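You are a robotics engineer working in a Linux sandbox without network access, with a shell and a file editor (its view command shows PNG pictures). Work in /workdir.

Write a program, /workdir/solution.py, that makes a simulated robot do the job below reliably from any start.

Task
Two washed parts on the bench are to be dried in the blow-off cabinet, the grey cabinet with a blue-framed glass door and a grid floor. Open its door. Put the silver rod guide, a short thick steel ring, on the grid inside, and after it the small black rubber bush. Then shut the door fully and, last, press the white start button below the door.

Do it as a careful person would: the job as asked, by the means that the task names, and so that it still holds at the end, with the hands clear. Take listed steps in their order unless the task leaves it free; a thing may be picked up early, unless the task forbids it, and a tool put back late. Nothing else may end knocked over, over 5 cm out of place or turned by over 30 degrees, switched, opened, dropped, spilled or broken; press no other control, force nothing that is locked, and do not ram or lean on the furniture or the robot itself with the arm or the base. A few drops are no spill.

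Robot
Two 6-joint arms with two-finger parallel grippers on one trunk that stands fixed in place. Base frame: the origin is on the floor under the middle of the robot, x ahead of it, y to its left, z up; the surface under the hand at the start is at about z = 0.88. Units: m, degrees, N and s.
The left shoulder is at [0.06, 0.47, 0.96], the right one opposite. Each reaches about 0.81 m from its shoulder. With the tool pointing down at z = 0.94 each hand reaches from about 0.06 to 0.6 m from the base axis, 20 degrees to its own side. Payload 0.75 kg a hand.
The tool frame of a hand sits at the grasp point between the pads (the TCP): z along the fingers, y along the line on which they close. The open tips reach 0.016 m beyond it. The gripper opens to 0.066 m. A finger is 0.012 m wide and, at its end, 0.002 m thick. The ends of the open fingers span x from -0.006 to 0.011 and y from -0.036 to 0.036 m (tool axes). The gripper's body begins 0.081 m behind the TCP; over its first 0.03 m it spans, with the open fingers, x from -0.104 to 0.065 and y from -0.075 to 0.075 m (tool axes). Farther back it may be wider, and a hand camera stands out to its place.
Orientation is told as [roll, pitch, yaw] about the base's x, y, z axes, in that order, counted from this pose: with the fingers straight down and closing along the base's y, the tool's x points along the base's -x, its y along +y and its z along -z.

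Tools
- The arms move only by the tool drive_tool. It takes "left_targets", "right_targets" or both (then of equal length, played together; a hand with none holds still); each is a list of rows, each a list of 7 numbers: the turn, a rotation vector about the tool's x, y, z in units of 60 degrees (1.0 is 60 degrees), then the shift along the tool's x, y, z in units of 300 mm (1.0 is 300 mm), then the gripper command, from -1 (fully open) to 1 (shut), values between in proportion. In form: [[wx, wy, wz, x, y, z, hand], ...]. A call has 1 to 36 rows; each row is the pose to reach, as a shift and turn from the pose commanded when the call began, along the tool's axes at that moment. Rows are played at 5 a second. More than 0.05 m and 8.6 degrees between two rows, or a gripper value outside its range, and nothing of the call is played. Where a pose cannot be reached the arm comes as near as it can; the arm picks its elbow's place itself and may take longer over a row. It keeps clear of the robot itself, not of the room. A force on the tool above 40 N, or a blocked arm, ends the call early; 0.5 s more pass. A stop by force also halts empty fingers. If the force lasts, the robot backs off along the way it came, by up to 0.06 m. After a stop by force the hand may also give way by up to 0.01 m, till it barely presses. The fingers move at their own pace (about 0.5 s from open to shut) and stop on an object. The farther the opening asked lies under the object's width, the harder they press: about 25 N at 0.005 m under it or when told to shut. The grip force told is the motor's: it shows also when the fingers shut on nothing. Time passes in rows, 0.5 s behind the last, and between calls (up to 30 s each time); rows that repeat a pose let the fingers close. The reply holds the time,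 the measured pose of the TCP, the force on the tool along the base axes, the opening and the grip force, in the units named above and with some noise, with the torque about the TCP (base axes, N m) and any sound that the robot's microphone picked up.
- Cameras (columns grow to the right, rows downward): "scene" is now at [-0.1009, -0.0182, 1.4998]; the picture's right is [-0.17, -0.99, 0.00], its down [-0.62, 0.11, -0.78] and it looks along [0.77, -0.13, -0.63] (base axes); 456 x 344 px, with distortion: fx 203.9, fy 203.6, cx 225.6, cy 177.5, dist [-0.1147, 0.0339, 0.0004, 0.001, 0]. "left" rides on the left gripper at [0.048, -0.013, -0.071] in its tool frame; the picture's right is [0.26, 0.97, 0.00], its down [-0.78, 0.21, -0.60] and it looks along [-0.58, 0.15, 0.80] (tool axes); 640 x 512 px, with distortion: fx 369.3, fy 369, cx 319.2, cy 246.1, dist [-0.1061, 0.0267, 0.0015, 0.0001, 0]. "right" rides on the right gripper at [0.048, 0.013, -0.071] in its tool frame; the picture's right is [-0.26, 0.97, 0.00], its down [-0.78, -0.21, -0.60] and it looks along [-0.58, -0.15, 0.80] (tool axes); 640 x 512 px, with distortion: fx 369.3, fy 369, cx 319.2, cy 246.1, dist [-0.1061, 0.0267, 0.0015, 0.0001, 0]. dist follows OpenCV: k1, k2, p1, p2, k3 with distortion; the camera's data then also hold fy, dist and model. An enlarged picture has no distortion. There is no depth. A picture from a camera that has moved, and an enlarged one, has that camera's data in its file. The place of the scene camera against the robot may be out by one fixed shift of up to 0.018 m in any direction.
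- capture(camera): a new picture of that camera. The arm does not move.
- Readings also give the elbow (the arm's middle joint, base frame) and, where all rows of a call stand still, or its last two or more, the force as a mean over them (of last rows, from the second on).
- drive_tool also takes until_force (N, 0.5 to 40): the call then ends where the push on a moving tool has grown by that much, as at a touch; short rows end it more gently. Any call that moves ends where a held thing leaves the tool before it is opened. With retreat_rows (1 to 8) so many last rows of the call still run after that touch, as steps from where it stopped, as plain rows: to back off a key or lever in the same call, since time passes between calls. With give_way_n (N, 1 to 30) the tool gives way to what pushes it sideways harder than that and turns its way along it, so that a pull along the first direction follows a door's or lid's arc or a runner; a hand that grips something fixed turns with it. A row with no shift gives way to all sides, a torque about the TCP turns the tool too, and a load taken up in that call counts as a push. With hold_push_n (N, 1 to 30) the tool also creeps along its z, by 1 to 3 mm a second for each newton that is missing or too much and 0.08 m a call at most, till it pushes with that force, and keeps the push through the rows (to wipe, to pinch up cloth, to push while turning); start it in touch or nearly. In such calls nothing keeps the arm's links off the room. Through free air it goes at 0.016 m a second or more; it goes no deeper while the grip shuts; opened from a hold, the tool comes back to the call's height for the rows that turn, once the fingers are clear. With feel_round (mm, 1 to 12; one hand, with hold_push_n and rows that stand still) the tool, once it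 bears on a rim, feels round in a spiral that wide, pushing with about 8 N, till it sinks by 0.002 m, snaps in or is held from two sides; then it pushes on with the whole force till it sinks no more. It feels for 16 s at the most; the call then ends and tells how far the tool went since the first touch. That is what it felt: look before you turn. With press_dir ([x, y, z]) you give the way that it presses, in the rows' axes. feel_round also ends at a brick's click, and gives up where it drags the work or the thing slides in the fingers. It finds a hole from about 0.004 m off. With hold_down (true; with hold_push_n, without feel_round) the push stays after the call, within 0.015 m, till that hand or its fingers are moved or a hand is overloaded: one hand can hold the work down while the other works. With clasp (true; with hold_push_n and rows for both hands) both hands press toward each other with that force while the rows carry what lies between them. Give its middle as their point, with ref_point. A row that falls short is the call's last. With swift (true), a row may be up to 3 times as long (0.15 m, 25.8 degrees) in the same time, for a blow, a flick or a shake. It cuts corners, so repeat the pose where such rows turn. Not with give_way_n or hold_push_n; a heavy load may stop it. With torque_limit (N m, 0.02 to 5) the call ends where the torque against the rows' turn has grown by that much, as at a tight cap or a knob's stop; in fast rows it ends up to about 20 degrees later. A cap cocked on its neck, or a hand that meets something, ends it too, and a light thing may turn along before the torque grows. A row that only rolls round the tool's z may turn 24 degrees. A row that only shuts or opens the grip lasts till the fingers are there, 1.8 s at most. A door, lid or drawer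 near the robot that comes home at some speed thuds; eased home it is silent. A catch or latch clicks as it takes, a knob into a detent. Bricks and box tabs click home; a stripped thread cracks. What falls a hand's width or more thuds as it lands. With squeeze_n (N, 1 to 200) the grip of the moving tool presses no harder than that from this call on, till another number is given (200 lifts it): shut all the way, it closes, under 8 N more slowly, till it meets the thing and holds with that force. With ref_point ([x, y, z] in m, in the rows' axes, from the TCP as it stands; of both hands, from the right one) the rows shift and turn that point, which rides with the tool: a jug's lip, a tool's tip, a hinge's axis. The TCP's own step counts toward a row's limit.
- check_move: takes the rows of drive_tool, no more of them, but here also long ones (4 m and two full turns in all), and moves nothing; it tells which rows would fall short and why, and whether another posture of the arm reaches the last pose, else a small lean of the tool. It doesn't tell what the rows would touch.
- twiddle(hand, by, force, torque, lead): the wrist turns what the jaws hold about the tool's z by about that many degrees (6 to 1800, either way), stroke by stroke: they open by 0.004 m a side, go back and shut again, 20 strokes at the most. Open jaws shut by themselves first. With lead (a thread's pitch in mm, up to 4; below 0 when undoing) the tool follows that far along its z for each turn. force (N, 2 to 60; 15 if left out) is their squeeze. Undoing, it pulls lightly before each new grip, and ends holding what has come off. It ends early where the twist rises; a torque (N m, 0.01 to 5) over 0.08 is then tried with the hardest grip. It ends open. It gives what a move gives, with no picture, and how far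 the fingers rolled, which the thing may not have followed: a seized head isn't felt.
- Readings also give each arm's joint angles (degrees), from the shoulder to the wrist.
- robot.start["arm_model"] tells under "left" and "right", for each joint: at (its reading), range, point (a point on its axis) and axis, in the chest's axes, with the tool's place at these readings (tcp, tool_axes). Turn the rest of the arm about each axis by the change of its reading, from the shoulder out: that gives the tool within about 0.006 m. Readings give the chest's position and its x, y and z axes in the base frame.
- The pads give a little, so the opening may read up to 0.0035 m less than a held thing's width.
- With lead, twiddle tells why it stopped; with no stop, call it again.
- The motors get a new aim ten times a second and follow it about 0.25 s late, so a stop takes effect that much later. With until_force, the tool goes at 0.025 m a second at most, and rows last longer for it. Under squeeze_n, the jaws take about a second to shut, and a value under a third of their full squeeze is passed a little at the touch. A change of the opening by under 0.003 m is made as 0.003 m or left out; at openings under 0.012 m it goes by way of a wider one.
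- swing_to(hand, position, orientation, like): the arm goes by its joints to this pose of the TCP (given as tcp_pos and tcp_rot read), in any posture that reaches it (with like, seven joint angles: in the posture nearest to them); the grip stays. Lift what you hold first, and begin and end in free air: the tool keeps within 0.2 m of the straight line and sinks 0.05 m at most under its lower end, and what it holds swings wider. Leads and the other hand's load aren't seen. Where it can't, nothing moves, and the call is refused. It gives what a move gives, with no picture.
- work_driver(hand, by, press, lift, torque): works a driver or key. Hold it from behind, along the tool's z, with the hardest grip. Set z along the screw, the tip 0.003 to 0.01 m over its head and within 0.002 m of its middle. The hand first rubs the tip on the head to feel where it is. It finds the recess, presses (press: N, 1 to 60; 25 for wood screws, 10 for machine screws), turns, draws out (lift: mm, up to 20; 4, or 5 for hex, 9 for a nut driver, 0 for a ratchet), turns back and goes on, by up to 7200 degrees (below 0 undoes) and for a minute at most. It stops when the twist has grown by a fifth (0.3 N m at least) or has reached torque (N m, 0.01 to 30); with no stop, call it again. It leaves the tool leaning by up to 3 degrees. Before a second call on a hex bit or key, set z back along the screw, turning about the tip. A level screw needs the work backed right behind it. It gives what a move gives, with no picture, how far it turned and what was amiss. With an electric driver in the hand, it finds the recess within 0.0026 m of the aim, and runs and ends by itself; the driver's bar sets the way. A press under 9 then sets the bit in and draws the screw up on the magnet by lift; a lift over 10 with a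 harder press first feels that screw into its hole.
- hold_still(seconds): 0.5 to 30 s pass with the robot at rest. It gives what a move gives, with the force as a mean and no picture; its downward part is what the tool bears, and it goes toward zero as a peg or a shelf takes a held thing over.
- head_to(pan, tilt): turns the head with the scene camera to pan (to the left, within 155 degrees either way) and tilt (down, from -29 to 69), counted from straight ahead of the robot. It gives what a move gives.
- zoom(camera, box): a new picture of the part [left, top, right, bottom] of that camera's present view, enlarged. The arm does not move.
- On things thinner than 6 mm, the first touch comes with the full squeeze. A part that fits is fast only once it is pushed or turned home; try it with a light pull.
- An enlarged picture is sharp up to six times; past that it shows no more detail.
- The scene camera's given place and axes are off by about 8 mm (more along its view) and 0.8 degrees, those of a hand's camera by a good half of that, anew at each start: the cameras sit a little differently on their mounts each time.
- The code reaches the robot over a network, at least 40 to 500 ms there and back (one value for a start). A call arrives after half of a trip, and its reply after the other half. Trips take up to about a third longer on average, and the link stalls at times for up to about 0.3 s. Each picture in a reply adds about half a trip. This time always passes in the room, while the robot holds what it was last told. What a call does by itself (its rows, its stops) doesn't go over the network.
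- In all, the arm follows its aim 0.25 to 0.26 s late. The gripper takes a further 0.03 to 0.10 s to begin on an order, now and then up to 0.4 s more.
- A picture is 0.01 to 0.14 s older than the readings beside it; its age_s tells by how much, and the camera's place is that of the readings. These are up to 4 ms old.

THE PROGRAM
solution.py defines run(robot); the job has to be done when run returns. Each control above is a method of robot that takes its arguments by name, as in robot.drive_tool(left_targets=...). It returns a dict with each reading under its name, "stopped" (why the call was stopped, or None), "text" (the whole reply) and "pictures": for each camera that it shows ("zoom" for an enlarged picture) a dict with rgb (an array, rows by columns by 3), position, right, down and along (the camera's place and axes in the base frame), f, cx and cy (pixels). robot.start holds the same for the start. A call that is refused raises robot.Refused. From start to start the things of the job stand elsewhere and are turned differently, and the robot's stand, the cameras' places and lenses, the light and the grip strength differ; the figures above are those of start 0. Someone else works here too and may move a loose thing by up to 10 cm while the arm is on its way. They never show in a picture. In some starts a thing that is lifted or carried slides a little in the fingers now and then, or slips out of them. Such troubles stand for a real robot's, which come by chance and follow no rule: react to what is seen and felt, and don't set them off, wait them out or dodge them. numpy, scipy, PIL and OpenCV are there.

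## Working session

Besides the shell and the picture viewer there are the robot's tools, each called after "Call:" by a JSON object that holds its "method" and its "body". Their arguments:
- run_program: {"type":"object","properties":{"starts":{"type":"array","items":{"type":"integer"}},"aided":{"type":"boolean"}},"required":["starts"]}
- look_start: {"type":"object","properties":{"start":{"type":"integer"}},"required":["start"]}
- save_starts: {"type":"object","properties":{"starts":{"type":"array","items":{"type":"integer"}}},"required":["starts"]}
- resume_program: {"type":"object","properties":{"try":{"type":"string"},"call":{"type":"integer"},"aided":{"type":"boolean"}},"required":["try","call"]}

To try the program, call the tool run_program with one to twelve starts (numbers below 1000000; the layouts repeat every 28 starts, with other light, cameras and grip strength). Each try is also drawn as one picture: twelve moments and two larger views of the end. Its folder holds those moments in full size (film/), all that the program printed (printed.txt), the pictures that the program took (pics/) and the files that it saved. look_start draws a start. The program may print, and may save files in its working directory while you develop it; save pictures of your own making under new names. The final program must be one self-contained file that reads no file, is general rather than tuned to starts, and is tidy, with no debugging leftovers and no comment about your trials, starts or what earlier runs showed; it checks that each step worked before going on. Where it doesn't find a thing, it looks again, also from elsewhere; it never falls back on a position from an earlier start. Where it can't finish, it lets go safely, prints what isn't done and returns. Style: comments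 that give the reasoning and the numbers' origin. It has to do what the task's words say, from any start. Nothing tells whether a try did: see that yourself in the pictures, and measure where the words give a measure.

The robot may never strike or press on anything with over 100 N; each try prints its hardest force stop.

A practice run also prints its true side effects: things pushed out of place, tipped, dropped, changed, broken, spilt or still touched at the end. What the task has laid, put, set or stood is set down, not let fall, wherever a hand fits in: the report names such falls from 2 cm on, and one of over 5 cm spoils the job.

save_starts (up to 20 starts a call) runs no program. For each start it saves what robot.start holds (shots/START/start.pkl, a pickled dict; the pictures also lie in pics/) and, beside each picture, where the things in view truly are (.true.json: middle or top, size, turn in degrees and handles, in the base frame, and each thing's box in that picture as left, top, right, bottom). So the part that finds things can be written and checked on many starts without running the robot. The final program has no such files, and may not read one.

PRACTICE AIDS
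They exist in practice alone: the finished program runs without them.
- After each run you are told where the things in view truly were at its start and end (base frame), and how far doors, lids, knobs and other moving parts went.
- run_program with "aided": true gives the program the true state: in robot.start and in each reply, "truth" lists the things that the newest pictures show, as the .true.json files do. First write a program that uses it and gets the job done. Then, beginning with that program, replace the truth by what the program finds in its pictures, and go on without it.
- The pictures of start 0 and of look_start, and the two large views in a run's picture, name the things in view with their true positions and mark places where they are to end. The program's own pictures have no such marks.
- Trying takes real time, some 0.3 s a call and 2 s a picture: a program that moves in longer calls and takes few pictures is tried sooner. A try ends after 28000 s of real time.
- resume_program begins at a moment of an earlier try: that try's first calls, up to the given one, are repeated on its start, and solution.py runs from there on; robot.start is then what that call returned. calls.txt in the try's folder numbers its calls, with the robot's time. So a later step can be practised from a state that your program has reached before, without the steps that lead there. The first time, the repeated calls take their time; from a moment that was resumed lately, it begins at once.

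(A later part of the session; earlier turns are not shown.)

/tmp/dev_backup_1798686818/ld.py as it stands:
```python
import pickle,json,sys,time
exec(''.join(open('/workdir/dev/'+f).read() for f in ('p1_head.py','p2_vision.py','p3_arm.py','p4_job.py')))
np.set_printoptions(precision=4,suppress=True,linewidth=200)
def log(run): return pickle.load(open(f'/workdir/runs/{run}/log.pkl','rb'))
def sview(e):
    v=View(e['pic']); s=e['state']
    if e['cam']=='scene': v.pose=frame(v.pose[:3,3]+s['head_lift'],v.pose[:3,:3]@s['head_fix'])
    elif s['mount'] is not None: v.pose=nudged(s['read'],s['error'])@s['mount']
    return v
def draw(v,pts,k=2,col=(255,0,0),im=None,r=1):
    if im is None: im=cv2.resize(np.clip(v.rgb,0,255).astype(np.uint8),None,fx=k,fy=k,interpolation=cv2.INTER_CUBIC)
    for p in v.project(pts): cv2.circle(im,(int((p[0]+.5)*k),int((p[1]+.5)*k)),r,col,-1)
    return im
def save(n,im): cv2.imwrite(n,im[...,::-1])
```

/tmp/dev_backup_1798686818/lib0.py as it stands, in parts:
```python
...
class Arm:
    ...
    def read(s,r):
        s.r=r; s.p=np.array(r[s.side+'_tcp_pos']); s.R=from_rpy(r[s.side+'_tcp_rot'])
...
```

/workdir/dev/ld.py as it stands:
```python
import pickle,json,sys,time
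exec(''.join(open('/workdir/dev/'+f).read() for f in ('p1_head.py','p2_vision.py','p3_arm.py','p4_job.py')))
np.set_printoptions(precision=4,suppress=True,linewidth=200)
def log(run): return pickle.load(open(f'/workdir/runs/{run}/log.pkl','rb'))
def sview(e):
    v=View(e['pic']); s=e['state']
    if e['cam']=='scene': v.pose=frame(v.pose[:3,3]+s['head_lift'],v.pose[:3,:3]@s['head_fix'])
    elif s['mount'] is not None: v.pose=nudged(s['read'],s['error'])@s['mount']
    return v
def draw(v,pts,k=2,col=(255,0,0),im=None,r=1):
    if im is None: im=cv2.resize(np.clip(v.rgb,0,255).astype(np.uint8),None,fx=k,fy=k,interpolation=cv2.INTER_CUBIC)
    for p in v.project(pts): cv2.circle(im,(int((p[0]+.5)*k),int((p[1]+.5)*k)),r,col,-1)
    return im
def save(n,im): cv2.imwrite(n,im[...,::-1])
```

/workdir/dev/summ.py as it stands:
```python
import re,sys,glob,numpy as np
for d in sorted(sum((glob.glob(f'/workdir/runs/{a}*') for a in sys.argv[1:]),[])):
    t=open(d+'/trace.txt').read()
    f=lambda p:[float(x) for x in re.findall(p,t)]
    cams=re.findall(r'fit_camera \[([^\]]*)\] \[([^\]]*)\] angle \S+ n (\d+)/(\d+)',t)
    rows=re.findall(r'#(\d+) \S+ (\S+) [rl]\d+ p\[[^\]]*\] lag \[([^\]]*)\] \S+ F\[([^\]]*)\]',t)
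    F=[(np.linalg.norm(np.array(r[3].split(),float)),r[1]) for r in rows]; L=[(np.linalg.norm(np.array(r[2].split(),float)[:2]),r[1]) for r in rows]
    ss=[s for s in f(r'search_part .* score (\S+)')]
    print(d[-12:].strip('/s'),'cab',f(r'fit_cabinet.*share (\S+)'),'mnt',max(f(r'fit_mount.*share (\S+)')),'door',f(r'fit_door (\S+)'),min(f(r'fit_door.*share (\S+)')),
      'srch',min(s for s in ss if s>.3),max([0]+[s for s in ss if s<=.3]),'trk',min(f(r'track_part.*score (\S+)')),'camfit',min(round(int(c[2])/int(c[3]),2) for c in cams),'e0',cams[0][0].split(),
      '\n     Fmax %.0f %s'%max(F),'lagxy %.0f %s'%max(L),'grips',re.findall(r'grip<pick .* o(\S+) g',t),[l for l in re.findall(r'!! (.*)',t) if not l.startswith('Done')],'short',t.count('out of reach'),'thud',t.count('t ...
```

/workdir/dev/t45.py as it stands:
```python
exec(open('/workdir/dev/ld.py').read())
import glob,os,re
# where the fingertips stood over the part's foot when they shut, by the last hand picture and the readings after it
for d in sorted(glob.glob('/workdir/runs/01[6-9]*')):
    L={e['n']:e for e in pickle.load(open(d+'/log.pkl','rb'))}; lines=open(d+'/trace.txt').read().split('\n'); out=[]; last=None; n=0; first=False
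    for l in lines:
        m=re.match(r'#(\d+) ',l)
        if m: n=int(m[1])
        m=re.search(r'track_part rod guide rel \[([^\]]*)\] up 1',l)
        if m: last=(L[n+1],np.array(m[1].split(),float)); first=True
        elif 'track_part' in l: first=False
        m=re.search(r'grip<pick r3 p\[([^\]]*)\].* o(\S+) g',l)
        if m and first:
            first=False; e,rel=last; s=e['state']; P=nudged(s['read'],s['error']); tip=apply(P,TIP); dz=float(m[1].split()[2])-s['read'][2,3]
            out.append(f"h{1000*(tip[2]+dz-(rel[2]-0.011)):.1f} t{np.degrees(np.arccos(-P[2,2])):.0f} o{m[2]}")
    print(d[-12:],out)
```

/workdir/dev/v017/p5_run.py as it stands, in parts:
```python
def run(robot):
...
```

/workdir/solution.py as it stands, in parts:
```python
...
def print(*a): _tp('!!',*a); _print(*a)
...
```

Call:
{"method": "run_program", "body": {"starts": [128,134,135,136,137,138,139,120]}}

```text
start 128: the program ran to its end; ended at 266 s after 131 calls; force stops 0; side effects: none; picture: runs/020_start128/film.png
truly, at the start (base frame, m): blow-off cabinet door middle [0.433, -0.002, 1.162], turned to 0.0 degrees (shut 0.0, open 110.0); wet rod guide middle [0.398, -0.42, 0.891], turned -34.0 degrees; blow-off cabinet grid top [0.585, 0.0, 1.012], turned -90.0 degrees; test bush middle [0.361, -0.198, 0.895], turned -49.0 degrees; blow-off cabinet start button middle [0.418, 0.045, 0.915], slid to -0.0 (shut 0.0, open 0.004); venting drill guard door middle [0.434, -0.598, 1.264], turned to 0.0 degrees (shut 0.0, open 110.0); salt test coupon middle [0.395, 0.49, 0.921], turned -90.0 degrees; venting drill start button middle [0.418, -0.555, 0.915], slid to -0.0 (shut 0.0, open 0.004); venting drill stop button middle [0.418,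 -0.645, 0.915], slid to -0.0 (shut 0.0, open 0.004); salt spray chamber stop button middle [0.32, 0.445, 0.83], slid to -0.0 (shut 0.0, open 0.004); salt spray chamber start button middle [0.32, 0.535, 0.83], slid to -0.0 (shut 0.0, open 0.004); venting drill drill middle [0.595, -0.622, 1.08], turned to -0.0 degrees (shut 0.0, open 360.0); venting drill drill slide middle [0.595, -0.704, 1.077], slid to 0.0 (shut 0.0, open 0.036); air bench nuts drawer middle [0.476, -0.445, 0.747], slid to 0.0 (shut 0.0, open 0.352); salt spray chamber test time dial middle [0.311, 0.49, 0.71], turned to 0.0 degrees (shut 0.0, open 120.0)
truly, at the end (base frame, m): blow-off cabinet door middle [0.433, -0.002, 1.162], turned to -0.0 degrees (shut 0.0, open 110.0); wet rod guide middle [0.508, -0.001, 1.023], turned 46.0 degrees; blow-off cabinet grid top [0.585, 0.0, 1.012], turned -90.0 degrees; test bush middle [0.508, -0.071, 1.027], turned -63.0 degrees; blow-off cabinet start button middle [0.418, 0.045, 0.915], slid to -0.0 (shut 0.0, open 0.004); salt test coupon middle [0.395, 0.49, 0.921], turned -90.0 degrees; venting drill start button middle [0.418, -0.555, 0.915], slid to -0.0 (shut 0.0, open 0.004); venting drill guard door middle [0.434, -0.598, 1.264], turned to 0.0 degrees (shut 0.0, open 110.0); venting drill stop button middle [0.418, -0.645, 0.915], slid to -0.0 (shut 0.0, open 0.004); salt spray chamber stop button middle [0.32, 0.445, 0.83], slid to -0.0 (shut 0.0, open 0.004); salt spray chamber start button middle [0.32, 0.535, 0.83], slid to -0.0 (shut 0.0, open 0.004); venting drill drill middle [0.595, -0.622, 1.08], turned to -0.0 degrees (shut 0.0, open 360.0); air bench nuts drawer middle [0.476, -0.445, 0.747], slid to 0.0 (shut 0.0, open 0.352);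 venting drill drill slide middle [0.595, -0.704, 1.077], slid to 0.0 (shut 0.0, open 0.036); salt spray chamber test time dial middle [0.311, 0.49, 0.71], turned to 0.0 degrees (shut 0.0, open 120.0)
truly, parts that move: blow-off cabinet door turns from 0 (shut) to 110 (open) degrees: 0 at the start, 0 to 93.9 on the way, -0 at the end; blow-off cabinet start button slides from 0 (shut) to 4 (open) mm: -0 at the start, -0 to 4 on the way, -0 at the end; venting drill guard door turns from 0 (shut) to 110 (open) degrees: 0 at the start, 0 to 0 on the way, 0 at the end; venting drill start button slides from 0 (shut) to 4 (open) mm: -0 at the start, -0 to -0 on the way, -0 at the end; venting drill stop button slides from 0 (shut) to 4 (open) mm: -0 at the start, -0 to -0 on the way, -0 at the end; salt spray chamber stop button slides from 0 (shut) to 4 (open) mm: -0 at the start, -0 to -0 on the way, -0 at the end; salt spray chamber start button slides from 0 (shut) to 4 (open) mm: -0 at the start, -0 to -0 on the way, -0 at the end; venting drill drill turns from 0 (shut) to 360 (open) degrees: -0 at the start, -0 to -0 on the way, -0 at the end
Trying again: the rod guide is not where it was.
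Done: both parts are on the grid, the door is shut and the cabinet has started.

start 134: the program ran to its end; ended at 254 s after 132 calls; force stops 0; side effects: none; picture: runs/020_start134/film.png
truly, at the start (base frame, m): blow-off cabinet door middle [0.483, -0.052, 1.162], turned to 0.0 degrees (shut 0.0, open 110.0); wet rod guide middle [0.416, -0.361, 0.891], turned 124.0 degrees; blow-off cabinet grid top [0.635, -0.05, 1.012], turned -90.0 degrees; test bush middle [0.353, -0.249, 0.895], turned 51.0 degrees; blow-off cabinet start button middle [0.468, -0.005, 0.915], slid to -0.0 (shut 0.0, open 0.004); venting drill guard door middle [0.484, -0.648, 1.264], turned to 0.0 degrees (shut 0.0, open 110.0); salt test coupon middle [0.445, 0.44, 0.921], turned -90.0 degrees; venting drill start button middle [0.468, -0.605, 0.915], slid to -0.0 (shut 0.0, open 0.004); salt spray chamber start button middle [0.37, 0.485, 0.83], slid to -0.0 (shut 0.0, open 0.004); salt spray chamber stop button middle [0.37, 0.395, 0.83], slid to -0.0 (shut 0.0, open 0.004); venting drill stop button middle [0.468, -0.695, 0.915], slid to -0.0 (shut 0.0, open 0.004); venting drill drill middle [0.645, -0.672, 1.08], turned to -0.0 degrees (shut 0.0, open 360.0)
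truly, at the end (base frame, m): blow-off cabinet door middle [0.483, -0.052, 1.162], turned to -0.0 degrees (shut 0.0, open 110.0); wet rod guide middle [0.561, -0.059, 1.023], turned -161.0 degrees; blow-off cabinet grid top [0.635, -0.05, 1.012], turned -90.0 degrees; test bush middle [0.558, -0.122, 1.027], turned 58.0 degrees; blow-off cabinet start button middle [0.468, -0.005, 0.915], slid to -0.0 (shut 0.0, open 0.004); venting drill start button middle [0.468, -0.605, 0.915], slid to -0.0 (shut 0.0, open 0.004); salt test coupon middle [0.445, 0.44, 0.921], turned -90.0 degrees; venting drill guard door middle [0.484, -0.648, 1.264], turned to 0.0 degrees (shut 0.0, open 110.0); venting drill stop button middle [0.468, -0.695, 0.915], slid to -0.0 (shut 0.0, open 0.004); salt spray chamber start button middle [0.37, 0.485, 0.83], slid to -0.0 (shut 0.0, open 0.004); salt spray chamber stop button middle [0.37, 0.395, 0.83], slid to -0.0 (shut 0.0, open 0.004); venting drill drill middle [0.645, -0.672, 1.08], turned to -0.0 degrees (shut 0.0, open 360.0); air bench nuts drawer middle [0.526, -0.495, 0.747], slid to 0.0 (shut 0.0, open 0.352); venting drill drill slide middle [0.645, -0.754, 1.077], slid to 0.0 (shut 0.0, open 0.036); blow-off cabinet stop button middle [0.468, -0.095, 0.915], slid to -0.0 (shut 0.0, open 0.004)
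truly, parts that move: blow-off cabinet door turns from 0 (shut) to 110 (open) degrees: 0 at the start, 0 to 92.4 on the way, -0 at the end; blow-off cabinet start button slides from 0 (shut) to 4 (open) mm: -0 at the start, -0 to 4 on the way, -0 at the end; venting drill guard door turns from 0 (shut) to 110 (open) degrees: 0 at the start, 0 to 0 on the way, 0 at the end; venting drill start button slides from 0 (shut) to 4 (open) mm: -0 at the start, -0 to -0 on the way, -0 at the end; salt spray chamber start button slides from 0 (shut) to 4 (open) mm: -0 at the start, -0 to -0 on the way, -0 at the end; salt spray chamber stop button slides from 0 (shut) to 4 (open) mm: -0 at the start, -0 to -0 on the way, -0 at the end; venting drill stop button slides from 0 (shut) to 4 (open) mm: -0 at the start, -0 to -0 on the way, -0 at the end; venting drill drill turns from 0 (shut) to 360 (open) degrees: -0 at the start, -0 to -0 on the way, -0 at the end
Trying again: the rod guide is not where it was.
Done: both parts are on the grid, the door is shut and the cabinet has started.

start 135: the program ran to its end; ended at 268 s after 122 calls; force stops 0; side effects: none; picture: runs/020_start135/film.png
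truly, at the start (base frame, m): blow-off cabinet door middle [0.483, -0.052, 1.162], turned to 0.0 degrees (shut 0.0, open 110.0); wet rod guide middle [0.462, -0.326, 0.891], turned 7.0 degrees; blow-off cabinet grid top [0.635, -0.05, 1.012], turned -90.0 degrees; test bush middle [0.39, -0.242, 0.895], turned 93.0 degrees; blow-off cabinet start button middle [0.468, -0.005, 0.915], slid to -0.0 (shut 0.0, open 0.004); venting drill guard door middle [0.484, -0.648, 1.264], turned to 0.0 degrees (shut 0.0, open 110.0); salt test coupon middle [0.445, 0.44, 0.921], turned -90.0 degrees; venting drill start button middle [0.468, -0.605, 0.915], slid to -0.0 (shut 0.0, open 0.004); salt spray chamber start button middle [0.37, 0.485, 0.83], slid to -0.0 (shut 0.0, open 0.004); salt spray chamber stop button middle [0.37, 0.395, 0.83], slid to -0.0 (shut 0.0, open 0.004); venting drill stop button middle [0.468, -0.695, 0.915], slid to -0.0 (shut 0.0, open 0.004); venting drill drill middle [0.645, -0.672, 1.08], turned to -0.0 degrees (shut 0.0, open 360.0)
truly, at the end (base frame, m): blow-off cabinet door middle [0.483, -0.052, 1.162], turned to -0.0 degrees (shut 0.0, open 110.0); wet rod guide middle [0.559, -0.041, 1.023], turned 37.0 degrees; blow-off cabinet grid top [0.635, -0.05, 1.012], turned -90.0 degrees; test bush middle [0.559, -0.123, 1.027], turned 81.0 degrees; blow-off cabinet start button middle [0.468, -0.005, 0.915], slid to -0.0 (shut 0.0, open 0.004); venting drill start button middle [0.468, -0.605, 0.915], slid to -0.0 (shut 0.0, open 0.004); salt test coupon middle [0.445, 0.44, 0.921], turned -90.0 degrees; venting drill guard door middle [0.484, -0.648, 1.264], turned to 0.0 degrees (shut 0.0, open 110.0); venting drill stop button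 middle [0.468, -0.695, 0.915], slid to -0.0 (shut 0.0, open 0.004); salt spray chamber start button middle [0.37, 0.485, 0.83], slid to -0.0 (shut 0.0, open 0.004); salt spray chamber stop button middle [0.37, 0.395, 0.83], slid to -0.0 (shut 0.0, open 0.004); venting drill drill middle [0.645, -0.672, 1.08], turned to -0.0 degrees (shut 0.0, open 360.0); air bench nuts drawer middle [0.526, -0.495, 0.747], slid to 0.0 (shut 0.0, open 0.352); venting drill drill slide middle [0.645, -0.754, 1.077], slid to 0.0 (shut 0.0, open 0.036); blow-off cabinet stop button middle [0.468, -0.095, 0.915], slid to -0.0 (shut 0.0, open 0.004)
truly, parts that move: blow-off cabinet door turns from 0 (shut) to 110 (open) degrees: 0 at the start, 0 to 92.9 on the way, -0 at the end; blow-off cabinet start button slides from 0 (shut) to 4 (open) mm: -0 at the start, -0 to 4 on the way, -0 at the end; venting drill guard door turns from 0 (shut) to 110 (open) degrees: 0 at the start, 0 to 0 on the way, 0 at the end; venting drill start button slides from 0 (shut) to 4 (open) mm: -0 at the start, -0 to -0 on the way, -0 at the end; salt spray chamber start button slides from 0 (shut) to 4 (open) mm: -0 at the start, -0 to -0 on the way, -0 at the end; salt spray chamber stop button slides from 0 (shut) to 4 (open) mm: -0 at the start, -0 to -0 on the way, -0 at the end; venting drill stop button slides from 0 (shut) to 4 (open) mm: -0 at the start, -0 to -0 on the way, -0 at the end; venting drill drill turns from 0 (shut) to 360 (open) degrees: -0 at the start, -0 to -0 on the way, -0 at the end
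Done: both parts are on the grid, the door is shut and the cabinet has started.

start 136: the program ran to its end; ended at 261 s after 121 calls; force stops 0; side effects: none; picture: runs/020_start136/film.png
truly, at the start (base frame, m): blow-off cabinet door middle [0.433, -0.052, 1.162], turned to 0.0 degrees (shut 0.0, open 110.0); wet rod guide middle [0.344, -0.413, 0.891], turned -49.0 degrees; blow-off cabinet grid top [0.585, -0.05, 1.012], turned -90.0 degrees; test bush middle [0.366, -0.228, 0.895], turned -150.0 degrees; blow-off cabinet start button middle [0.418, -0.005, 0.915], slid to -0.0 (shut 0.0, open 0.004); venting drill guard door middle [0.434, -0.648, 1.264], turned to 0.0 degrees (shut 0.0, open 110.0); salt test coupon middle [0.395, 0.44, 0.921], turned -90.0 degrees; venting drill start button middle [0.418, -0.605, 0.915], slid to -0.0 (shut 0.0, open 0.004); salt spray chamber start button middle [0.32, 0.485, 0.83], slid to -0.0 (shut 0.0, open 0.004); salt spray chamber stop button middle [0.32, 0.395, 0.83], slid to -0.0 (shut 0.0, open 0.004); venting drill stop button middle [0.418, -0.695, 0.915], slid to -0.0 (shut 0.0, open 0.004); venting drill drill middle [0.595, -0.672, 1.08], turned to -0.0 degrees (shut 0.0, open 360.0); venting drill drill slide middle [0.595, -0.754, 1.077], slid to 0.0 (shut 0.0, open 0.036); air bench nuts drawer middle [0.476, -0.495, 0.747], slid to 0.0 (shut 0.0, open 0.352); salt spray chamber test time dial middle [0.311, 0.44, 0.71], turned to 0.0 degrees (shut 0.0, open 120.0)
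truly, at the end (base frame, m): blow-off cabinet door middle [0.433, -0.052, 1.162], turned to -0.0 degrees (shut 0.0, open 110.0); wet rod guide middle [0.51, -0.029, 1.023], turned 40.0 degrees; blow-off cabinet grid top [0.585, -0.05, 1.012], turned -90.0 degrees; test bush middle [0.524, -0.111, 1.027], turned -163.0 degrees; blow-off cabinet start button middle [0.418, -0.005, 0.915], slid to -0.0 (shut 0.0, open 0.004); salt test coupon middle [0.395, 0.44, 0.921], turned -90.0 degrees; venting drill start button middle [0.418, -0.605, 0.915], slid to -0.0 (shut 0.0, open 0.004); venting drill guard door middle [0.434, -0.648, 1.264], turned to 0.0 degrees (shut 0.0, open 110.0); salt spray chamber start button middle [0.32, 0.485, 0.83], slid to -0.0 (shut 0.0, open 0.004); venting drill stop button middle [0.418, -0.695, 0.915], slid to -0.0 (shut 0.0, open 0.004); salt spray chamber stop button middle [0.32, 0.395, 0.83], slid to -0.0 (shut 0.0, open 0.004); venting drill drill middle [0.595, -0.672, 1.08], turned to -0.0 degrees (shut 0.0, open 360.0); air bench nuts drawer middle [0.476, -0.495, 0.747], slid to 0.0 (shut 0.0, open 0.352); blow-off cabinet stop button middle [0.418, -0.095, 0.915], slid to -0.0 (shut 0.0, open 0.004); venting drill drill slide middle [0.595, -0.754, 1.077], slid to 0.0 (shut 0.0, open 0.036); salt spray chamber test time dial middle [0.311, 0.44, 0.71], turned to 0.0 degrees (shut 0.0, open 120.0)
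truly, parts that move: blow-off cabinet door turns from 0 (shut) to 110 (open) degrees: 0 at the start, 0 to 92.9 on the way, -0 at the end; blow-off cabinet start button slides from 0 (shut) to 4 (open) mm: -0 at the start, -0 to 4 on the way, -0 at the end; venting drill guard door turns from 0 (shut) to 110 (open) degrees: 0 at the start, 0 to 0 on the way, 0 at the end; venting drill start button slides from 0 (shut) to 4 (open) mm: -0 at the start, -0 to -0 on the way, -0 at the end; salt spray chamber start button slides from 0 (shut) to 4 (open) mm: -0 at the start, -0 to -0 on the way, -0 at the end; salt spray chamber stop button slides from 0 (shut) to 4 (open) mm: -0 at the start, -0 to -0 on the way, -0 at the end; venting drill stop button slides from 0 (shut) to 4 (open) mm: -0 at the start, -0 to -0 on the way, -0 at the end; venting drill drill turns from 0 (shut) to 360 (open) degrees: -0 at the start, -0 to -0 on the way, -0 at the end
Done: both parts are on the grid, the door is shut and the cabinet has started.

start 137: the program ran to its end; ended at 288 s after 144 calls; force stops 0; side effects: none; picture: runs/020_start137/film.png
truly, at the start (base frame, m): blow-off cabinet door middle [0.433, -0.052, 1.162], turned to 0.0 degrees (shut 0.0, open 110.0); wet rod guide middle [0.293, -0.375, 0.891], turned -7.0 degrees; blow-off cabinet grid top [0.585, -0.05, 1.012], turned -90.0 degrees; test bush middle [0.29, -0.186, 0.895], turned 132.0 degrees; venting drill guard door middle [0.434, -0.648, 1.264], turned to 0.0 degrees (shut 0.0, open 110.0); salt test coupon middle [0.395, 0.44, 0.921], turned -90.0 degrees; venting drill start button middle [0.418, -0.605, 0.915], slid to -0.0 (shut 0.0, open 0.004); salt spray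 chamber start button middle [0.32, 0.485, 0.83], slid to -0.0 (shut 0.0, open 0.004); salt spray chamber stop button middle [0.32, 0.395, 0.83], slid to -0.0 (shut 0.0, open 0.004); venting drill stop button middle [0.418, -0.695, 0.915], slid to -0.0 (shut 0.0, open 0.004); venting drill drill middle [0.595, -0.672, 1.08], turned to -0.0 degrees (shut 0.0, open 360.0); venting drill drill slide middle [0.595, -0.754, 1.077], slid to 0.0 (shut 0.0, open 0.036); air bench nuts drawer middle [0.476, -0.495, 0.747], slid to 0.0 (shut 0.0, open 0.352); salt spray chamber test time dial middle [0.311, 0.44, 0.71], turned to 0.0 degrees (shut 0.0, open 120.0)
truly, at the end (base frame, m): blow-off cabinet door middle [0.433, -0.052, 1.162], turned to -0.0 degrees (shut 0.0, open 110.0); wet rod guide middle [0.519, -0.026, 1.023], turned -21.0 degrees; blow-off cabinet grid top [0.585, -0.05, 1.012], turned -90.0 degrees; test bush middle [0.524, -0.109, 1.027], turned 108.0 degrees; blow-off cabinet start button middle [0.418, -0.005, 0.915], slid to -0.0 (shut 0.0, open 0.004); salt test coupon middle [0.395, 0.44, 0.921], turned -90.0 degrees; venting drill start button middle [0.418, -0.605, 0.915], slid to -0.0 (shut 0.0, open 0.004); venting drill guard door middle [0.434, -0.648, 1.264], turned to 0.0 degrees (shut 0.0, open 110.0); salt spray chamber start button middle [0.32, 0.485, 0.83], slid to -0.0 (shut 0.0, open 0.004); salt spray chamber stop button middle [0.32, 0.395, 0.83], slid to -0.0 (shut 0.0, open 0.004); venting drill stop button middle [0.418, -0.695, 0.915], slid to -0.0 (shut 0.0, open 0.004); venting drill drill middle [0.595, -0.672, 1.08], turned to -0.0 degrees (shut 0.0, open 360.0); air bench nuts drawer middle [0.476, -0.495, 0.747], slid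 to 0.0 (shut 0.0, open 0.352); blow-off cabinet stop button middle [0.418, -0.095, 0.915], slid to -0.0 (shut 0.0, open 0.004); salt spray chamber test time dial middle [0.311, 0.44, 0.71], turned to 0.0 degrees (shut 0.0, open 120.0)
truly, parts that move: blow-off cabinet door turns from 0 (shut) to 110 (open) degrees: 0 at the start, 0 to 93.1 on the way, -0 at the end; venting drill guard door turns from 0 (shut) to 110 (open) degrees: 0 at the start, 0 to 0 on the way, 0 at the end; venting drill start button slides from 0 (shut) to 4 (open) mm: -0 at the start, -0 to -0 on the way, -0 at the end; salt spray chamber start button slides from 0 (shut) to 4 (open) mm: -0 at the start, -0 to -0 on the way, -0 at the end; salt spray chamber stop button slides from 0 (shut) to 4 (open) mm: -0 at the start, -0 to -0 on the way, -0 at the end; venting drill stop button slides from 0 (shut) to 4 (open) mm: -0 at the start, -0 to -0 on the way, -0 at the end; venting drill drill turns from 0 (shut) to 360 (open) degrees: -0 at the start, -0 to -0 on the way, -0 at the end; venting drill drill slide slides from 0 (shut) to 36 (open) mm: 0 at the start, 0 to 0 on the way, 0 at the end
Trying again: the rod guide is not where it was.
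Trying again: the rod guide seems to be 23 mm aside.
Done: both parts are on the grid, the door is shut and the cabinet has started.

start 138: the program ran to its end; ended at 256 s after 122 calls; force stops 0; side effects: none; picture: runs/020_start138/film.png
truly, at the start (base frame, m): blow-off cabinet door middle [0.483, -0.152, 1.162], turned to 0.0 degrees (shut 0.0, open 110.0); wet rod guide middle [0.358, -0.504, 0.891], turned -71.0 degrees; blow-off cabinet grid top [0.635, -0.15, 1.012], turned -90.0 degrees; test bush middle [0.346, -0.261, 0.895], turned 42.0 degrees; blow-off cabinet start button middle [0.468, -0.105, 0.915], slid to -0.0 (shut 0.0, open 0.004); salt test coupon middle [0.445, 0.34, 0.921], turned -90.0 degrees; salt spray chamber start button middle [0.37, 0.385, 0.83], slid to -0.0 (shut 0.0, open 0.004); venting drill guard door middle [0.484, -0.748, 1.264], turned to 0.0 degrees (shut 0.0, open 110.0); venting drill start button middle [0.468, -0.705, 0.915], slid to -0.0 (shut 0.0, open 0.004); salt spray chamber stop button middle [0.37, 0.295, 0.83], slid to -0.0 (shut 0.0, open 0.004); blow-off cabinet stop button middle [0.468, -0.195, 0.915], slid to -0.0 (shut 0.0, open 0.004); venting drill stop button middle [0.468, -0.795, 0.915], slid to -0.0 (shut 0.0, open 0.004)
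truly, at the end (base frame, m): blow-off cabinet door middle [0.483, -0.152, 1.162], turned to -0.0 degrees (shut 0.0, open 110.0); wet rod guide middle [0.576, -0.132, 1.023], turned 8.0 degrees; blow-off cabinet grid top [0.635, -0.15, 1.012], turned -90.0 degrees; test bush middle [0.576, -0.21, 1.027], turned 34.0 degrees; blow-off cabinet start button middle [0.468, -0.105, 0.915], slid to -0.0 (shut 0.0, open 0.004); salt test coupon middle [0.445, 0.34, 0.921], turned -90.0 degrees; venting drill start button middle [0.468, -0.705, 0.915], slid to -0.0 (shut 0.0, open 0.004); salt spray chamber start button middle [0.37, 0.385, 0.83], slid to -0.0 (shut 0.0, open 0.004); venting drill guard door middle [0.484, -0.748, 1.264], turned to 0.0 degrees (shut 0.0, open 110.0); blow-off cabinet stop button middle [0.468, -0.195, 0.915], slid to -0.0 (shut 0.0, open 0.004); salt spray chamber stop button middle [0.37, 0.295, 0.83], slid to -0.0 (shut 0.0, open 0.004); venting drill stop button middle [0.468, -0.795, 0.915], slid to -0.0 (shut 0.0, open 0.004); air bench nuts drawer middle [0.526, -0.595, 0.747], slid to 0.0 (shut 0.0, open 0.352)
truly, parts that move: blow-off cabinet door turns from 0 (shut) to 110 (open) degrees: 0 at the start, 0 to 92.3 on the way, -0 at the end; blow-off cabinet start button slides from 0 (shut) to 4 (open) mm: -0 at the start, -0 to 4 on the way, -0 at the end; salt spray chamber start button slides from 0 (shut) to 4 (open) mm: -0 at the start, -0 to -0 on the way, -0 at the end; venting drill guard door turns from 0 (shut) to 110 (open) degrees: 0 at the start, 0 to 0 on the way, 0 at the end; venting drill start button slides from 0 (shut) to 4 (open) mm: -0 at the start, -0 to -0 on the way, -0 at the end; salt spray chamber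 stop button slides from 0 (shut) to 4 (open) mm: -0 at the start, -0 to -0 on the way, -0 at the end; blow-off cabinet stop button slides from 0 (shut) to 4 (open) mm: -0 at the start, -0 to -0 on the way, -0 at the end; venting drill stop button slides from 0 (shut) to 4 (open) mm: -0 at the start, -0 to -0 on the way, -0 at the end
Done: both parts are on the grid, the door is shut and the cabinet has started.

start 139: the program ran to its end; ended at 277 s after 137 calls; force stops 0; side effects: none; picture: runs/020_start139/film.png
truly, at the start (base frame, m): blow-off cabinet door middle [0.483, -0.052, 1.162], turned to 0.0 degrees (shut 0.0, open 110.0); wet rod guide middle [0.443, -0.358, 0.891], turned 68.0 degrees; blow-off cabinet grid top [0.635, -0.05, 1.012], turned -90.0 degrees; test bush middle [0.446, -0.265, 0.895], turned 166.0 degrees; blow-off cabinet start button middle [0.468, -0.005, 0.915], slid to -0.0 (shut 0.0, open 0.004); venting drill guard door middle [0.484, -0.648, 1.264], turned to 0.0 degrees (shut 0.0, open 110.0); salt test coupon middle [0.445, 0.44, 0.921], turned -90.0 degrees; venting drill start button middle [0.468, -0.605, 0.915], slid to -0.0 (shut 0.0, open 0.004); salt spray chamber start button middle [0.37, 0.485, 0.83], slid to -0.0 (shut 0.0, open 0.004); salt spray chamber stop button middle [0.37, 0.395, 0.83], slid to -0.0 (shut 0.0, open 0.004); venting drill stop button middle [0.468, -0.695, 0.915], slid to -0.0 (shut 0.0, open 0.004); venting drill drill middle [0.645, -0.672, 1.08], turned to -0.0 degrees (shut 0.0, open 360.0)
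truly, at the end (base frame, m): blow-off cabinet door middle [0.483, -0.052, 1.162], turned to -0.0 degrees (shut 0.0, open 110.0); wet rod guide middle [0.559, -0.058, 1.023], turned 98.0 degrees; blow-off cabinet grid top [0.635, -0.05, 1.012], turned -90.0 degrees; test bush middle [0.561, -0.123, 1.027], turned 176.0 degrees; blow-off cabinet start button middle [0.468, -0.005, 0.915], slid to -0.0 (shut 0.0, open 0.004); salt test coupon middle [0.445, 0.44, 0.921], turned -90.0 degrees; venting drill start button middle [0.468, -0.605, 0.915], slid to -0.0 (shut 0.0, open 0.004); venting drill guard door middle [0.484, -0.648, 1.264], turned to 0.0 degrees (shut 0.0, open 110.0); salt spray chamber start button middle [0.37, 0.485, 0.83], slid to -0.0 (shut 0.0, open 0.004); venting drill stop button middle [0.468, -0.695, 0.915], slid to -0.0 (shut 0.0, open 0.004); salt spray chamber stop button middle [0.37, 0.395, 0.83], slid to -0.0 (shut 0.0, open 0.004); venting drill drill middle [0.645, -0.672, 1.08], turned to -0.0 degrees (shut 0.0, open 360.0); air bench nuts drawer middle [0.526, -0.495, 0.747], slid to 0.0 (shut 0.0, open 0.352); blow-off cabinet stop button middle [0.468, -0.095, 0.915], slid to -0.0 (shut 0.0, open 0.004); venting drill drill slide middle [0.645, -0.754, 1.077], slid to 0.0 (shut 0.0, open 0.036)
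truly, parts that move: blow-off cabinet door turns from 0 (shut) to 110 (open) degrees: 0 at the start, 0 to 92.9 on the way, -0 at the end; blow-off cabinet start button slides from 0 (shut) to 4 (open) mm: -0 at the start, -0 to 4 on the way, -0 at the end; venting drill guard door turns from 0 (shut) to 110 (open) degrees: 0 at the start, 0 to 0 on the way, 0 at the end; venting drill start button slides from 0 (shut) to 4 (open) mm: -0 at the start, -0 to -0 on the way, -0 at the end; salt spray chamber start button slides from 0 (shut) to 4 (open) mm: -0 at the start, -0 to -0 on the way, -0 at the end; salt spray chamber stop button slides from 0 (shut) to 4 (open) mm: -0 at the start, -0 to -0 on the way, -0 at the end; venting drill stop button slides from 0 (shut) to 4 (open) mm: -0 at the start, -0 to -0 on the way, -0 at the end; venting drill drill turns from 0 (shut) to 360 (open) degrees: -0 at the start, -0 to -0 on the way, -0 at the end
Trying again: the rod guide slipped out as it was lifted.
Done: both parts are on the grid, the door is shut and the cabinet has started.

start 120: the program ran to its end; ended at 293 s after 136 calls; force stops 0; side effects: none; picture: runs/020_start120/film.png
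truly, at the start (base frame, m): blow-off cabinet door middle [0.483, -0.102, 1.162], turned to 0.0 degrees (shut 0.0, open 110.0); wet rod guide middle [0.435, -0.425, 0.891], turned -75.0 degrees; blow-off cabinet grid top [0.635, -0.1, 1.012], turned -90.0 degrees; test bush middle [0.394, -0.268, 0.895], turned 56.0 degrees; salt test coupon middle [0.445, 0.39, 0.921], turned -90.0 degrees; venting drill guard door middle [0.484, -0.698, 1.264], turned to 0.0 degrees (shut 0.0, open 110.0); salt spray chamber start button middle [0.37, 0.435, 0.83], slid to -0.0 (shut 0.0, open 0.004); venting drill start button middle [0.468, -0.655, 0.915], slid to -0.0 (shut 0.0, open 0.004); salt spray chamber stop button middle [0.37, 0.345, 0.83], slid to -0.0 (shut 0.0, open 0.004); venting drill stop button middle [0.468, -0.745, 0.915], slid to -0.0 (shut 0.0, open 0.004); venting drill drill middle [0.645, -0.722, 1.08], turned to -0.0 degrees (shut 0.0, open 360.0); blow-off cabinet stop button middle [0.468, -0.145, 0.915], slid to -0.0 (shut 0.0, open 0.004)
truly, at the end (base frame, m): blow-off cabinet door middle [0.483, -0.102, 1.162], turned to -0.0 degrees (shut 0.0, open 110.0); wet rod guide middle [0.562, -0.114, 1.023], turned -27.0 degrees; blow-off cabinet grid top [0.635, -0.1, 1.012], turned -90.0 degrees; test bush middle [0.559, -0.175, 1.027], turned 64.0 degrees; blow-off cabinet start button middle [0.468, -0.055, 0.915], slid to -0.0 (shut 0.0, open 0.004); salt test coupon middle [0.445, 0.39, 0.921], turned -90.0 degrees; venting drill start button middle [0.468, -0.655, 0.915], slid to -0.0 (shut 0.0, open 0.004); venting drill guard door middle [0.484, -0.698, 1.264], turned to 0.0 degrees (shut 0.0, open 110.0); salt spray chamber start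 button middle [0.37, 0.435, 0.83], slid to -0.0 (shut 0.0, open 0.004); salt spray chamber stop button middle [0.37, 0.345, 0.83], slid to -0.0 (shut 0.0, open 0.004); venting drill stop button middle [0.468, -0.745, 0.915], slid to -0.0 (shut 0.0, open 0.004); blow-off cabinet stop button middle [0.468, -0.145, 0.915], slid to -0.0 (shut 0.0, open 0.004); air bench nuts drawer middle [0.526, -0.545, 0.747], slid to 0.0 (shut 0.0, open 0.352)
truly, parts that move: blow-off cabinet door turns from 0 (shut) to 110 (open) degrees: 0 at the start, 0 to 92.7 on the way, -0 at the end; venting drill guard door turns from 0 (shut) to 110 (open) degrees: 0 at the start, 0 to 0 on the way, 0 at the end; salt spray chamber start button slides from 0 (shut) to 4 (open) mm: -0 at the start, -0 to -0 on the way, -0 at the end; venting drill start button slides from 0 (shut) to 4 (open) mm: -0 at the start, -0 to -0 on the way, -0 at the end; salt spray chamber stop button slides from 0 (shut) to 4 (open) mm: -0 at the start, -0 to -0 on the way, -0 at the end; venting drill stop button slides from 0 (shut) to 4 (open) mm: -0 at the start, -0 to -0 on the way, -0 at the end; venting drill drill turns from 0 (shut) to 360 (open) degrees: -0 at the start, -0 to -0 on the way, -0 at the end; blow-off cabinet stop button slides from 0 (shut) to 4 (open) mm: -0 at the start, -0 to -0 on the way, -0 at the end
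Trying again: the rubber bush seems to be 20 mm aside.
Done: both parts are on the grid, the door is shut and the cabinet has started.
```

```bash
cd /workdir/dev; python3 summ.py 020 | sed -E 's/ e0 .*//; s/cab \[[^]]*\] //' | cut -c1-170; sed -i 's/01\[6-9\]/020/' t45.py; python3 t45.py; grep -B8 -A4 'slipped out' ../runs/020_start139/trace.txt | cut -c1-170; python3 - <<'E'
import pickle,cv2,numpy as np
ims=[]
for s in (137,120,139):
    L=pickle.load(open(f'/workdir/runs/020_start{s}/log.pkl','rb')); im=np.array(L[-1]['pic']['rgb']).astype(np.uint8)
    im=cv2.resize(im,(420,317),interpolation=cv2.INTER_AREA); cv2.putText(im,str(s),(5,25),0,0.8,(255,255,0),2); ims.append(im)
cv2.imwrite('/tmp/a.png',np.hstack(ims)[...,::-1])
E
```

```text
020_start120 mnt 1.0 door [41.29, 93.06, 20.73, 0.14] 0.86 srch 0.55 0 trk 0.61 camfit 0.74
     Fmax 29 move<press_home lagxy 8 move<press_start grips ['27.8', '28.5'] ['Trying again: the rubber bush seems to be 20 mm aside.'] short 0 thud 0
020_start128 mnt 0.97 door [41.17, 94.17, 7.28, 0.05] 0.88 srch 0.57 0 trk 0.09 camfit 0.72
     Fmax 31 move<push_open lagxy 9 move<push_open grips ['28.0', '28.7'] ['Trying again: the rod guide is not where it was.'] short 0 thud 0
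020_start134 mnt 0.96 door [41.53, 92.53, 13.33, 0.09] 0.87 srch 0.59 0 trk 0.06 camfit 0.64
     Fmax 26 move<press_start lagxy 8 move<press_home grips ['28.4', '27.5'] ['Trying again: the rod guide is not where it was.'] short 0 thud 0
020_start135 mnt 0.96 door [41.73, 93.36, 9.26, 0.08] 0.87 srch 0.58 0 trk 0.5 camfit 0.61
     Fmax 34 move<press_home lagxy 9 move<press_home grips ['27.7', '27.5'] [] short 0 thud 0
020_start136 mnt 0.97 door [41.33, 93.25, 12.63, -0.01] 0.9 srch 0.62 0 trk 0.6 camfit 0.68
     Fmax 29 move<press_home lagxy 8 move<push_open grips ['27.9', '27.9'] [] short 0 thud 0
020_start137 mnt 0.97 door [40.76, 93.29, 10.15, 0.03] 0.94 srch 0.54 0.03 trk 0.07 camfit 0.69
     Fmax 30 move<press_home lagxy 8 move<press_home grips ['28.5', '28.8'] ['Trying again: the rod guide is not where it was.', 'Trying again: the rod guide seems to be 
020_start138 mnt 0.97 door [41.97, 92.27, 29.94, 0.06] 0.77 srch 0.54 0 trk 0.61 camfit 0.68
     Fmax 35 move<press_home lagxy 8 move<press_home grips ['28.1', '28.1'] [] short 0 thud 0
020_start139 mnt 0.96 door [41.48, 93.03, 14.43, 0.09] 0.88 srch 0.55 0 trk 0.59 camfit 0.66
     Fmax 38 move<press_home lagxy 10 move<press_home grips ['28.5', '27.9', '27.9'] ['Trying again: the rod guide slipped out as it was lifted.'] short 0 thud 0
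020_start120 ['h15.5 t41 o27.8']
020_start128 ['h13.9 t46 o28.0']
020_start134 ['h15.0 t45 o28.4']
020_start135 ['h15.7 t49 o27.7']
020_start136 ['h15.3 t41 o27.9']
020_start137 ['h15.0 t41 o28.5']
020_start138 ['h12.4 t41 o28.1']
020_start139 ['h14.6 t45 o28.5', 'h14.8 t44 o27.9']
#33 73.1 move<settle<pick r7 p[ 0.412 -0.356  0.932] lag [-3 -1  0] 0.5 F[-11  -4   2] o53.7 g0 J[ 31  -9 139 -72  25  94]  
#34 75.2 move<settle<pick r7 p[ 0.417 -0.357  0.936] lag [-1 -2  0] 0.4 F[-11  -4   2] o53.7 g0 J[ 30  -9 138 -70  25  92]  
   > track_part rod guide rel [-0.0356 -0.5126  0.8902] up 1.00 score 0.63
#36 78.2 move<settle<pick r5 p[ 0.441 -0.356  0.91 ] lag [-2 -1  0] 0.4 F[-10  -3   4] o53.7 g0 J[ 28  -1 136 -84  22 104]  
   > track_part rod guide rel [-0.0367 -0.5132  0.8917] up 1.00 score 0.64
#38 81.3 grip<pick r3 p[ 0.441 -0.355  0.91 ] lag [-1 -1  0] 0.3 F[-8 -5  2] o28.5 g24 J[ 27  -1 136 -82  22 103]  
#39 83.7 move<pick r7 p[ 0.427 -0.357  0.957] lag [ -1  -2 -12] 1.7 F[-2 -3 -1] o0.0 g20 J[ 29 -10 134 -56  27  75] STOP stopped in row 7 (right hand): the held thing lef
#40 84.8 move<pick r2 p[ 0.427 -0.356  0.96 ] lag [-1 -1 -9] 1.2 F[ 5  1 -9] o0.0 g20 J[ 29 -10 133 -56  27  75]  
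!! Trying again: the rod guide slipped out as it was lifted.
#41 88.1 travel<park<find_parts r13 p[ 0.322 -0.456  1.093] lag [ 2  1 -6] 0.8 F[ 4  2 -7] o0.0 g20 J[  4 -32 115  -2  76   4]  
#42 swing_to {'hand': 'right', 'position': [0.31976647230819005, -0.4579693045224027, 1.0982015740959654], 'orientation': [-0.5605468952040663, -21.295542091838456, 0.096
   > search_part rubber bush rel [-0.0338 -0.4206  0.895 ] up 1.00 score 0.74
   > search_part rod guide rel [-0.0431 -0.5226  0.891 ] up 1.00 score 0.67
```

View /tmp/a.png

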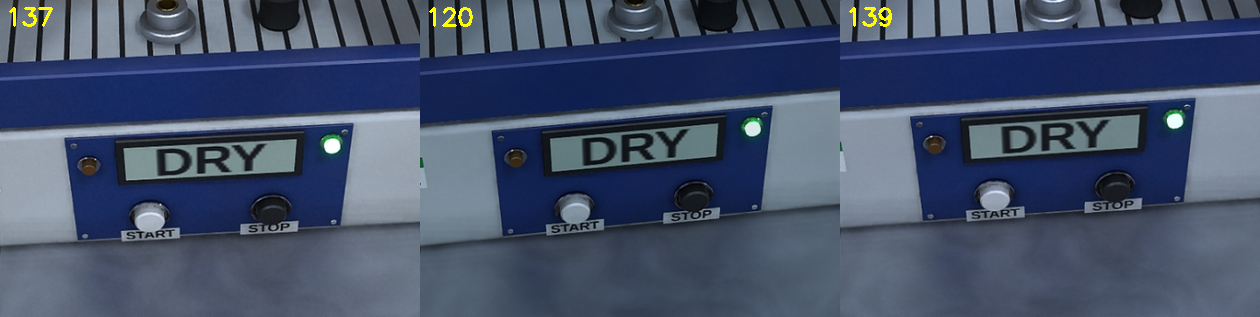

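```bash
cd /workdir/dev; grep -B7 -m1 'grip<pick' ../runs/020_start138/trace.txt | cut -c1-150; cat p1_head.py p2_vision.py p3_arm.py p4_job.py p5_run.py > ../solution.py; cd ..; wc -l solution.py; awk 'length>100' solution.py; grep -nE 'open\(|pickle|truth|start [0-9]|TODO|debug|trial|earlier' solution.py; python3 -m pyflakes solution.py 2>&1 | head; python3 - <<'E'
import ast,re,collections
t=open('/workdir/solution.py').read(); T=ast.parse(t)
names=[n.name for n in ast.walk(T) if isinstance(n,(ast.FunctionDef,ast.ClassDef))]+[x.id for n in T.body if isinstance(n,ast.Assign) for g in n.targets for x in ast.walk(g) if isinstance(x,ast.Name)]+[n.attr for n in ast.walk(T) if isinstance(n,ast.Attribute) and isinstance(n.ctx,ast.Store)]
print('used once:',[n for n in set(names) if len(re.findall(r'\b'+n+r'\b',t))<2])
print('blank runs:',[t[:m.start()].count('\n') for m in re.finditer(r'\n{4,}',t)], repr(t[-40:]))
for m in re.finditer(r'\n(.*)\n(.*)\n(.*)\n(# -----.*|def run.*)',t): print([len(g) for g in m.groups()[:3]],m.group(4)[-22:])
E
sed -n '/    # -- the parts/,/    # -- the button/p' solution.py | sed -n '/def crowded/,$p'
```

```text
   > search_part rod guide rel [-0.1192 -0.5617  0.891 ] up 1.00 score 0.65
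#30 67.8 travel<pick r14 p[ 0.329 -0.471  0.962] lag [1 0 4] 0.8 F[1 1 7] o65.7 g0 J[ 29 -20 140 -48  62 103]  
   > track_part rod guide rel [-0.1268 -0.5601  0.8952] up 1.00 score 0.70
#32 71.2 move<settle<pick r6 p[ 0.338 -0.488  0.932] lag [2 1 4] 0.7 F[1 2 7] o53.5 g0 J[ 24 -16 143 -52  54 106]  
   > track_part rod guide rel [-0.1183 -0.5638  0.8918] up 1.00 score 0.66
#34 74.3 move<settle<pick r5 p[ 0.354 -0.509  0.906] lag [2 2 4] 0.7 F[1 3 8] o53.5 g0 J[ 17 -10 144 -59  46 110]  
   > track_part rod guide rel [-0.1188 -0.5616  0.8924] up 1.00 score 0.62
#36 77.1 grip<pick r3 p[ 0.354 -0.509  0.905] lag [2 1 3] 0.5 F[-3  2  6] o28.1 g33 J[ 17 -10 144 -59  46 110]  
1428 solution.py
1034:    def push_open(self):
1066:                self.push_open()
python3.13: No module named pyflakes
used once: []
blank runs: [] ' is shut and the cabinet has started.")\n'
[72, 0, 0] ---------------- poses
[73, 0, 0] --------------- vision
[29, 0, 0] ------------- the arms
[39, 0, 0] -------------- the job
[19, 0, 0] def run(robot):
    def crowded(self):
        """Whether the bush leaves the hand under 8 mm at the guide, and is easier to get at."""
        apart = np.linalg.norm(self.places[GUIDE][:3, 3] - self.places[BUSH][:3, 3])
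        return apart < 0.08 and self.best_tilt(GUIDE)[0] < min(0.3, self.best_tilt(BUSH)[0])

    def sight_part(self, part, reach):
        """Find the part in the hand's picture and put the miss down to the hand."""
        known = self.places[part]
        score, pose = track_part(self.hand_view(), part, known, reach)
        if score < SEEN:
            raise Failed(f"the {part.name} is not where it was")
        miss = known[:3, 3] - pose[:3, 3]
        # A miss of over 20 mm is likelier a part that has been moved than the hand's error.
        # It is believed only once the head has seen the part in the same place again.
        if np.linalg.norm(miss) > 0.02 and np.linalg.norm(known[:3, 3] - self.doubted) > 0.01:
            self.doubted = known[:3, 3]
            raise Failed(f"the {part.name} seems to be {1000 * np.linalg.norm(miss):.0f} mm aside")
        self.right.error[:3] += miss

    def pick(self, part):
        """Come at the part along the fingers, taking aim on the way, and lift it."""
        arm, pose = self.right, self.places[part]
        comfort, self.tilt, grasp = self.best_tilt(part)
        if comfort <= 0:
            raise Failed(f"the hand cannot get at the {part.name}")
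        arm.wanted_opening = FULL_OPENING
        arm.travel(self.room(), backed(grasp, LOOK_FROM[0]))
        self.sight_part(part, 0.04)
        arm.wanted_opening = PICK_OPENING
        for distance in LOOK_FROM[1:]:
            if arm.settle(backed(grasp, distance), run_up=RUN_UP):
                raise Failed(f"the hand met something on its way down to the {part.name}")
            self.sight_part(part, 0.015)
        arm.settle(grasp, run_up=RUN_UP)
        arm.grip(0)
        if pose[2, 2] > 0.9 and arm.opening > 0.034:
            # Upright, both parts are 29 mm wide where they are held. More than that is the rim of
            # the guide's flange, a poor hold: the hand is lower than it seems.
            arm.grip(PICK_OPENING)
            arm.error[2] -= 0.004
            arm.settle(grasp, run_up=RUN_UP)
            arm.grip(0)
        if not self.holding():
            arm.grip(PICK_OPENING)      # shut fingers would drag the part along as they leave
            raise Failed(f"the fingers did not shut on the {part.name}")
        self.held, arm.load = part, apply(np.linalg.inv(arm.pose) @ pose, part.points())
        lifted = shifted(backed(grasp, 0.02), [0, 0, 0.045])
        # Should the part slip out and stop the arm, the hand still comes clear of it.
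        if arm.move(shifted(grasp, [0, 0, 0.03]), lifted, speed=0.06):
            arm.move(lifted)

    def set_down(self, down):
        """Lower the part till it bears on the floor, let go and lift the hand off it."""
        arm = self.right
        arm.move(shifted(down, [0, 0, 0.008]), speed=0.04)
        heights = [arm.pose[2, 3]]
        # Going down, the arm follows step for step until the part stands on something: then two
        # steps of 4 mm bring it less than 3 mm lower. This holds wherever the part has slid to.
        for depth in np.arange(-0.004, 0.035, 0.004):
            stopped = arm.move(shifted(down, [0, 0, -depth]), speed=0.02)
            heights.append(arm.pose[2, 3])
            if stopped or len(heights) > 2 and heights[-3] - heights[-1] < 0.003:
                break
        else:
            raise Failed("no floor was felt under the part")
        # With the push taken off, the hand does not drop as the fingers open.
        arm.move(shifted(arm.aim, [0, 0, arm.pose[2, 3] - arm.aim[2, 3] - 0.003]), speed=0.03)
        arm.grip(arm.opening + 0.018)
        arm.load = np.zeros((0, 3))
        arm.move(shifted(arm.aim, [0, 0, CARRY_HEIGHT]), speed=0.06, rest=0)

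    def place(self, part):
        """Carry the part over the bench to the cabinet's mouth and straight in to its slot."""
        arm = self.right
        _, slot, down = self.best_slot(part, self.tilt)
        before, over = self.way_in(down)
        # From here the hand's camera sees the panel past the part. Should that fail, the aim
        # taken on the part itself is good enough for a slot with 24 mm to spare.
        arm.travel(self.room(part), self.at_cabinet([-0.075, -0.27, 1.035], self.tilt, 25))
        self.sight_cabinet(2)
        if arm.move(before, over, speed=0.08) or not self.holding():
            raise Failed(f"the {part.name} did not get into the cabinet")
        self.places[part] = slot
        self.set_down(down)
        arm.move(shifted(before, [0, 0, CARRY_HEIGHT]), speed=0.08)

    def set_aside(self, part):
        """Stand the part on the bench again, a hand's width from the other one."""
        arm, room = self.right, self.room(part, BENCH_Z)
        others = [pose[:3, 3] for other, pose in self.places.items() if other is not part]
        spots = (apply(self.cabinet, [-0.08, y, BENCH_Z]) for y in (-0.33, -0.46, -0.2, -0.55))
        slots = (part.standing(spot) for spot in spots
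                 if all(np.linalg.norm(spot - other) > 0.11 for other in others))
        downs = ((slot, part.grasp(slot, self.tilt, self.bearing(slot[:3, 3]) + aside))
                 for slot in slots for aside in (0, -20, 20))
        _, slot, down = choose((arm.comfort(room, [down], RELEASE_OPENING), slot, down)
                               for slot, down in downs)
        arm.travel(self.room(part), shifted(down, [0, 0, CARRY_HEIGHT]))
        self.places[part] = slot
        self.set_down(down)

    def load_cabinet(self):
        """Go on until both parts are seen on the grid, wherever they get to in between."""
        for _ in range(14):
            if not self.holding():
                self.right.load = np.zeros((0, 3))
                self.find_parts()
                if self.on_grid(GUIDE) and self.on_grid(BUSH):
                    return
            try:
                if not self.holding():
                    self.pick(BUSH if self.on_grid(GUIDE) or self.crowded() else GUIDE)
                if not self.holding():
                    print(f"Trying again: the {self.held.name} slipped out as it was lifted.")
                # The bush goes in only after the guide; till then it is just moved out of the way.
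                elif self.held is GUIDE or self.on_grid(GUIDE):
                    self.place(self.held)
                else:
                    self.set_aside(BUSH)
            except Failed as trouble:
                print(f"Trying again: {trouble}.")
                self.back_off(self.right)
        raise Failed("the parts do not get onto the grid")

    # -- the button
```

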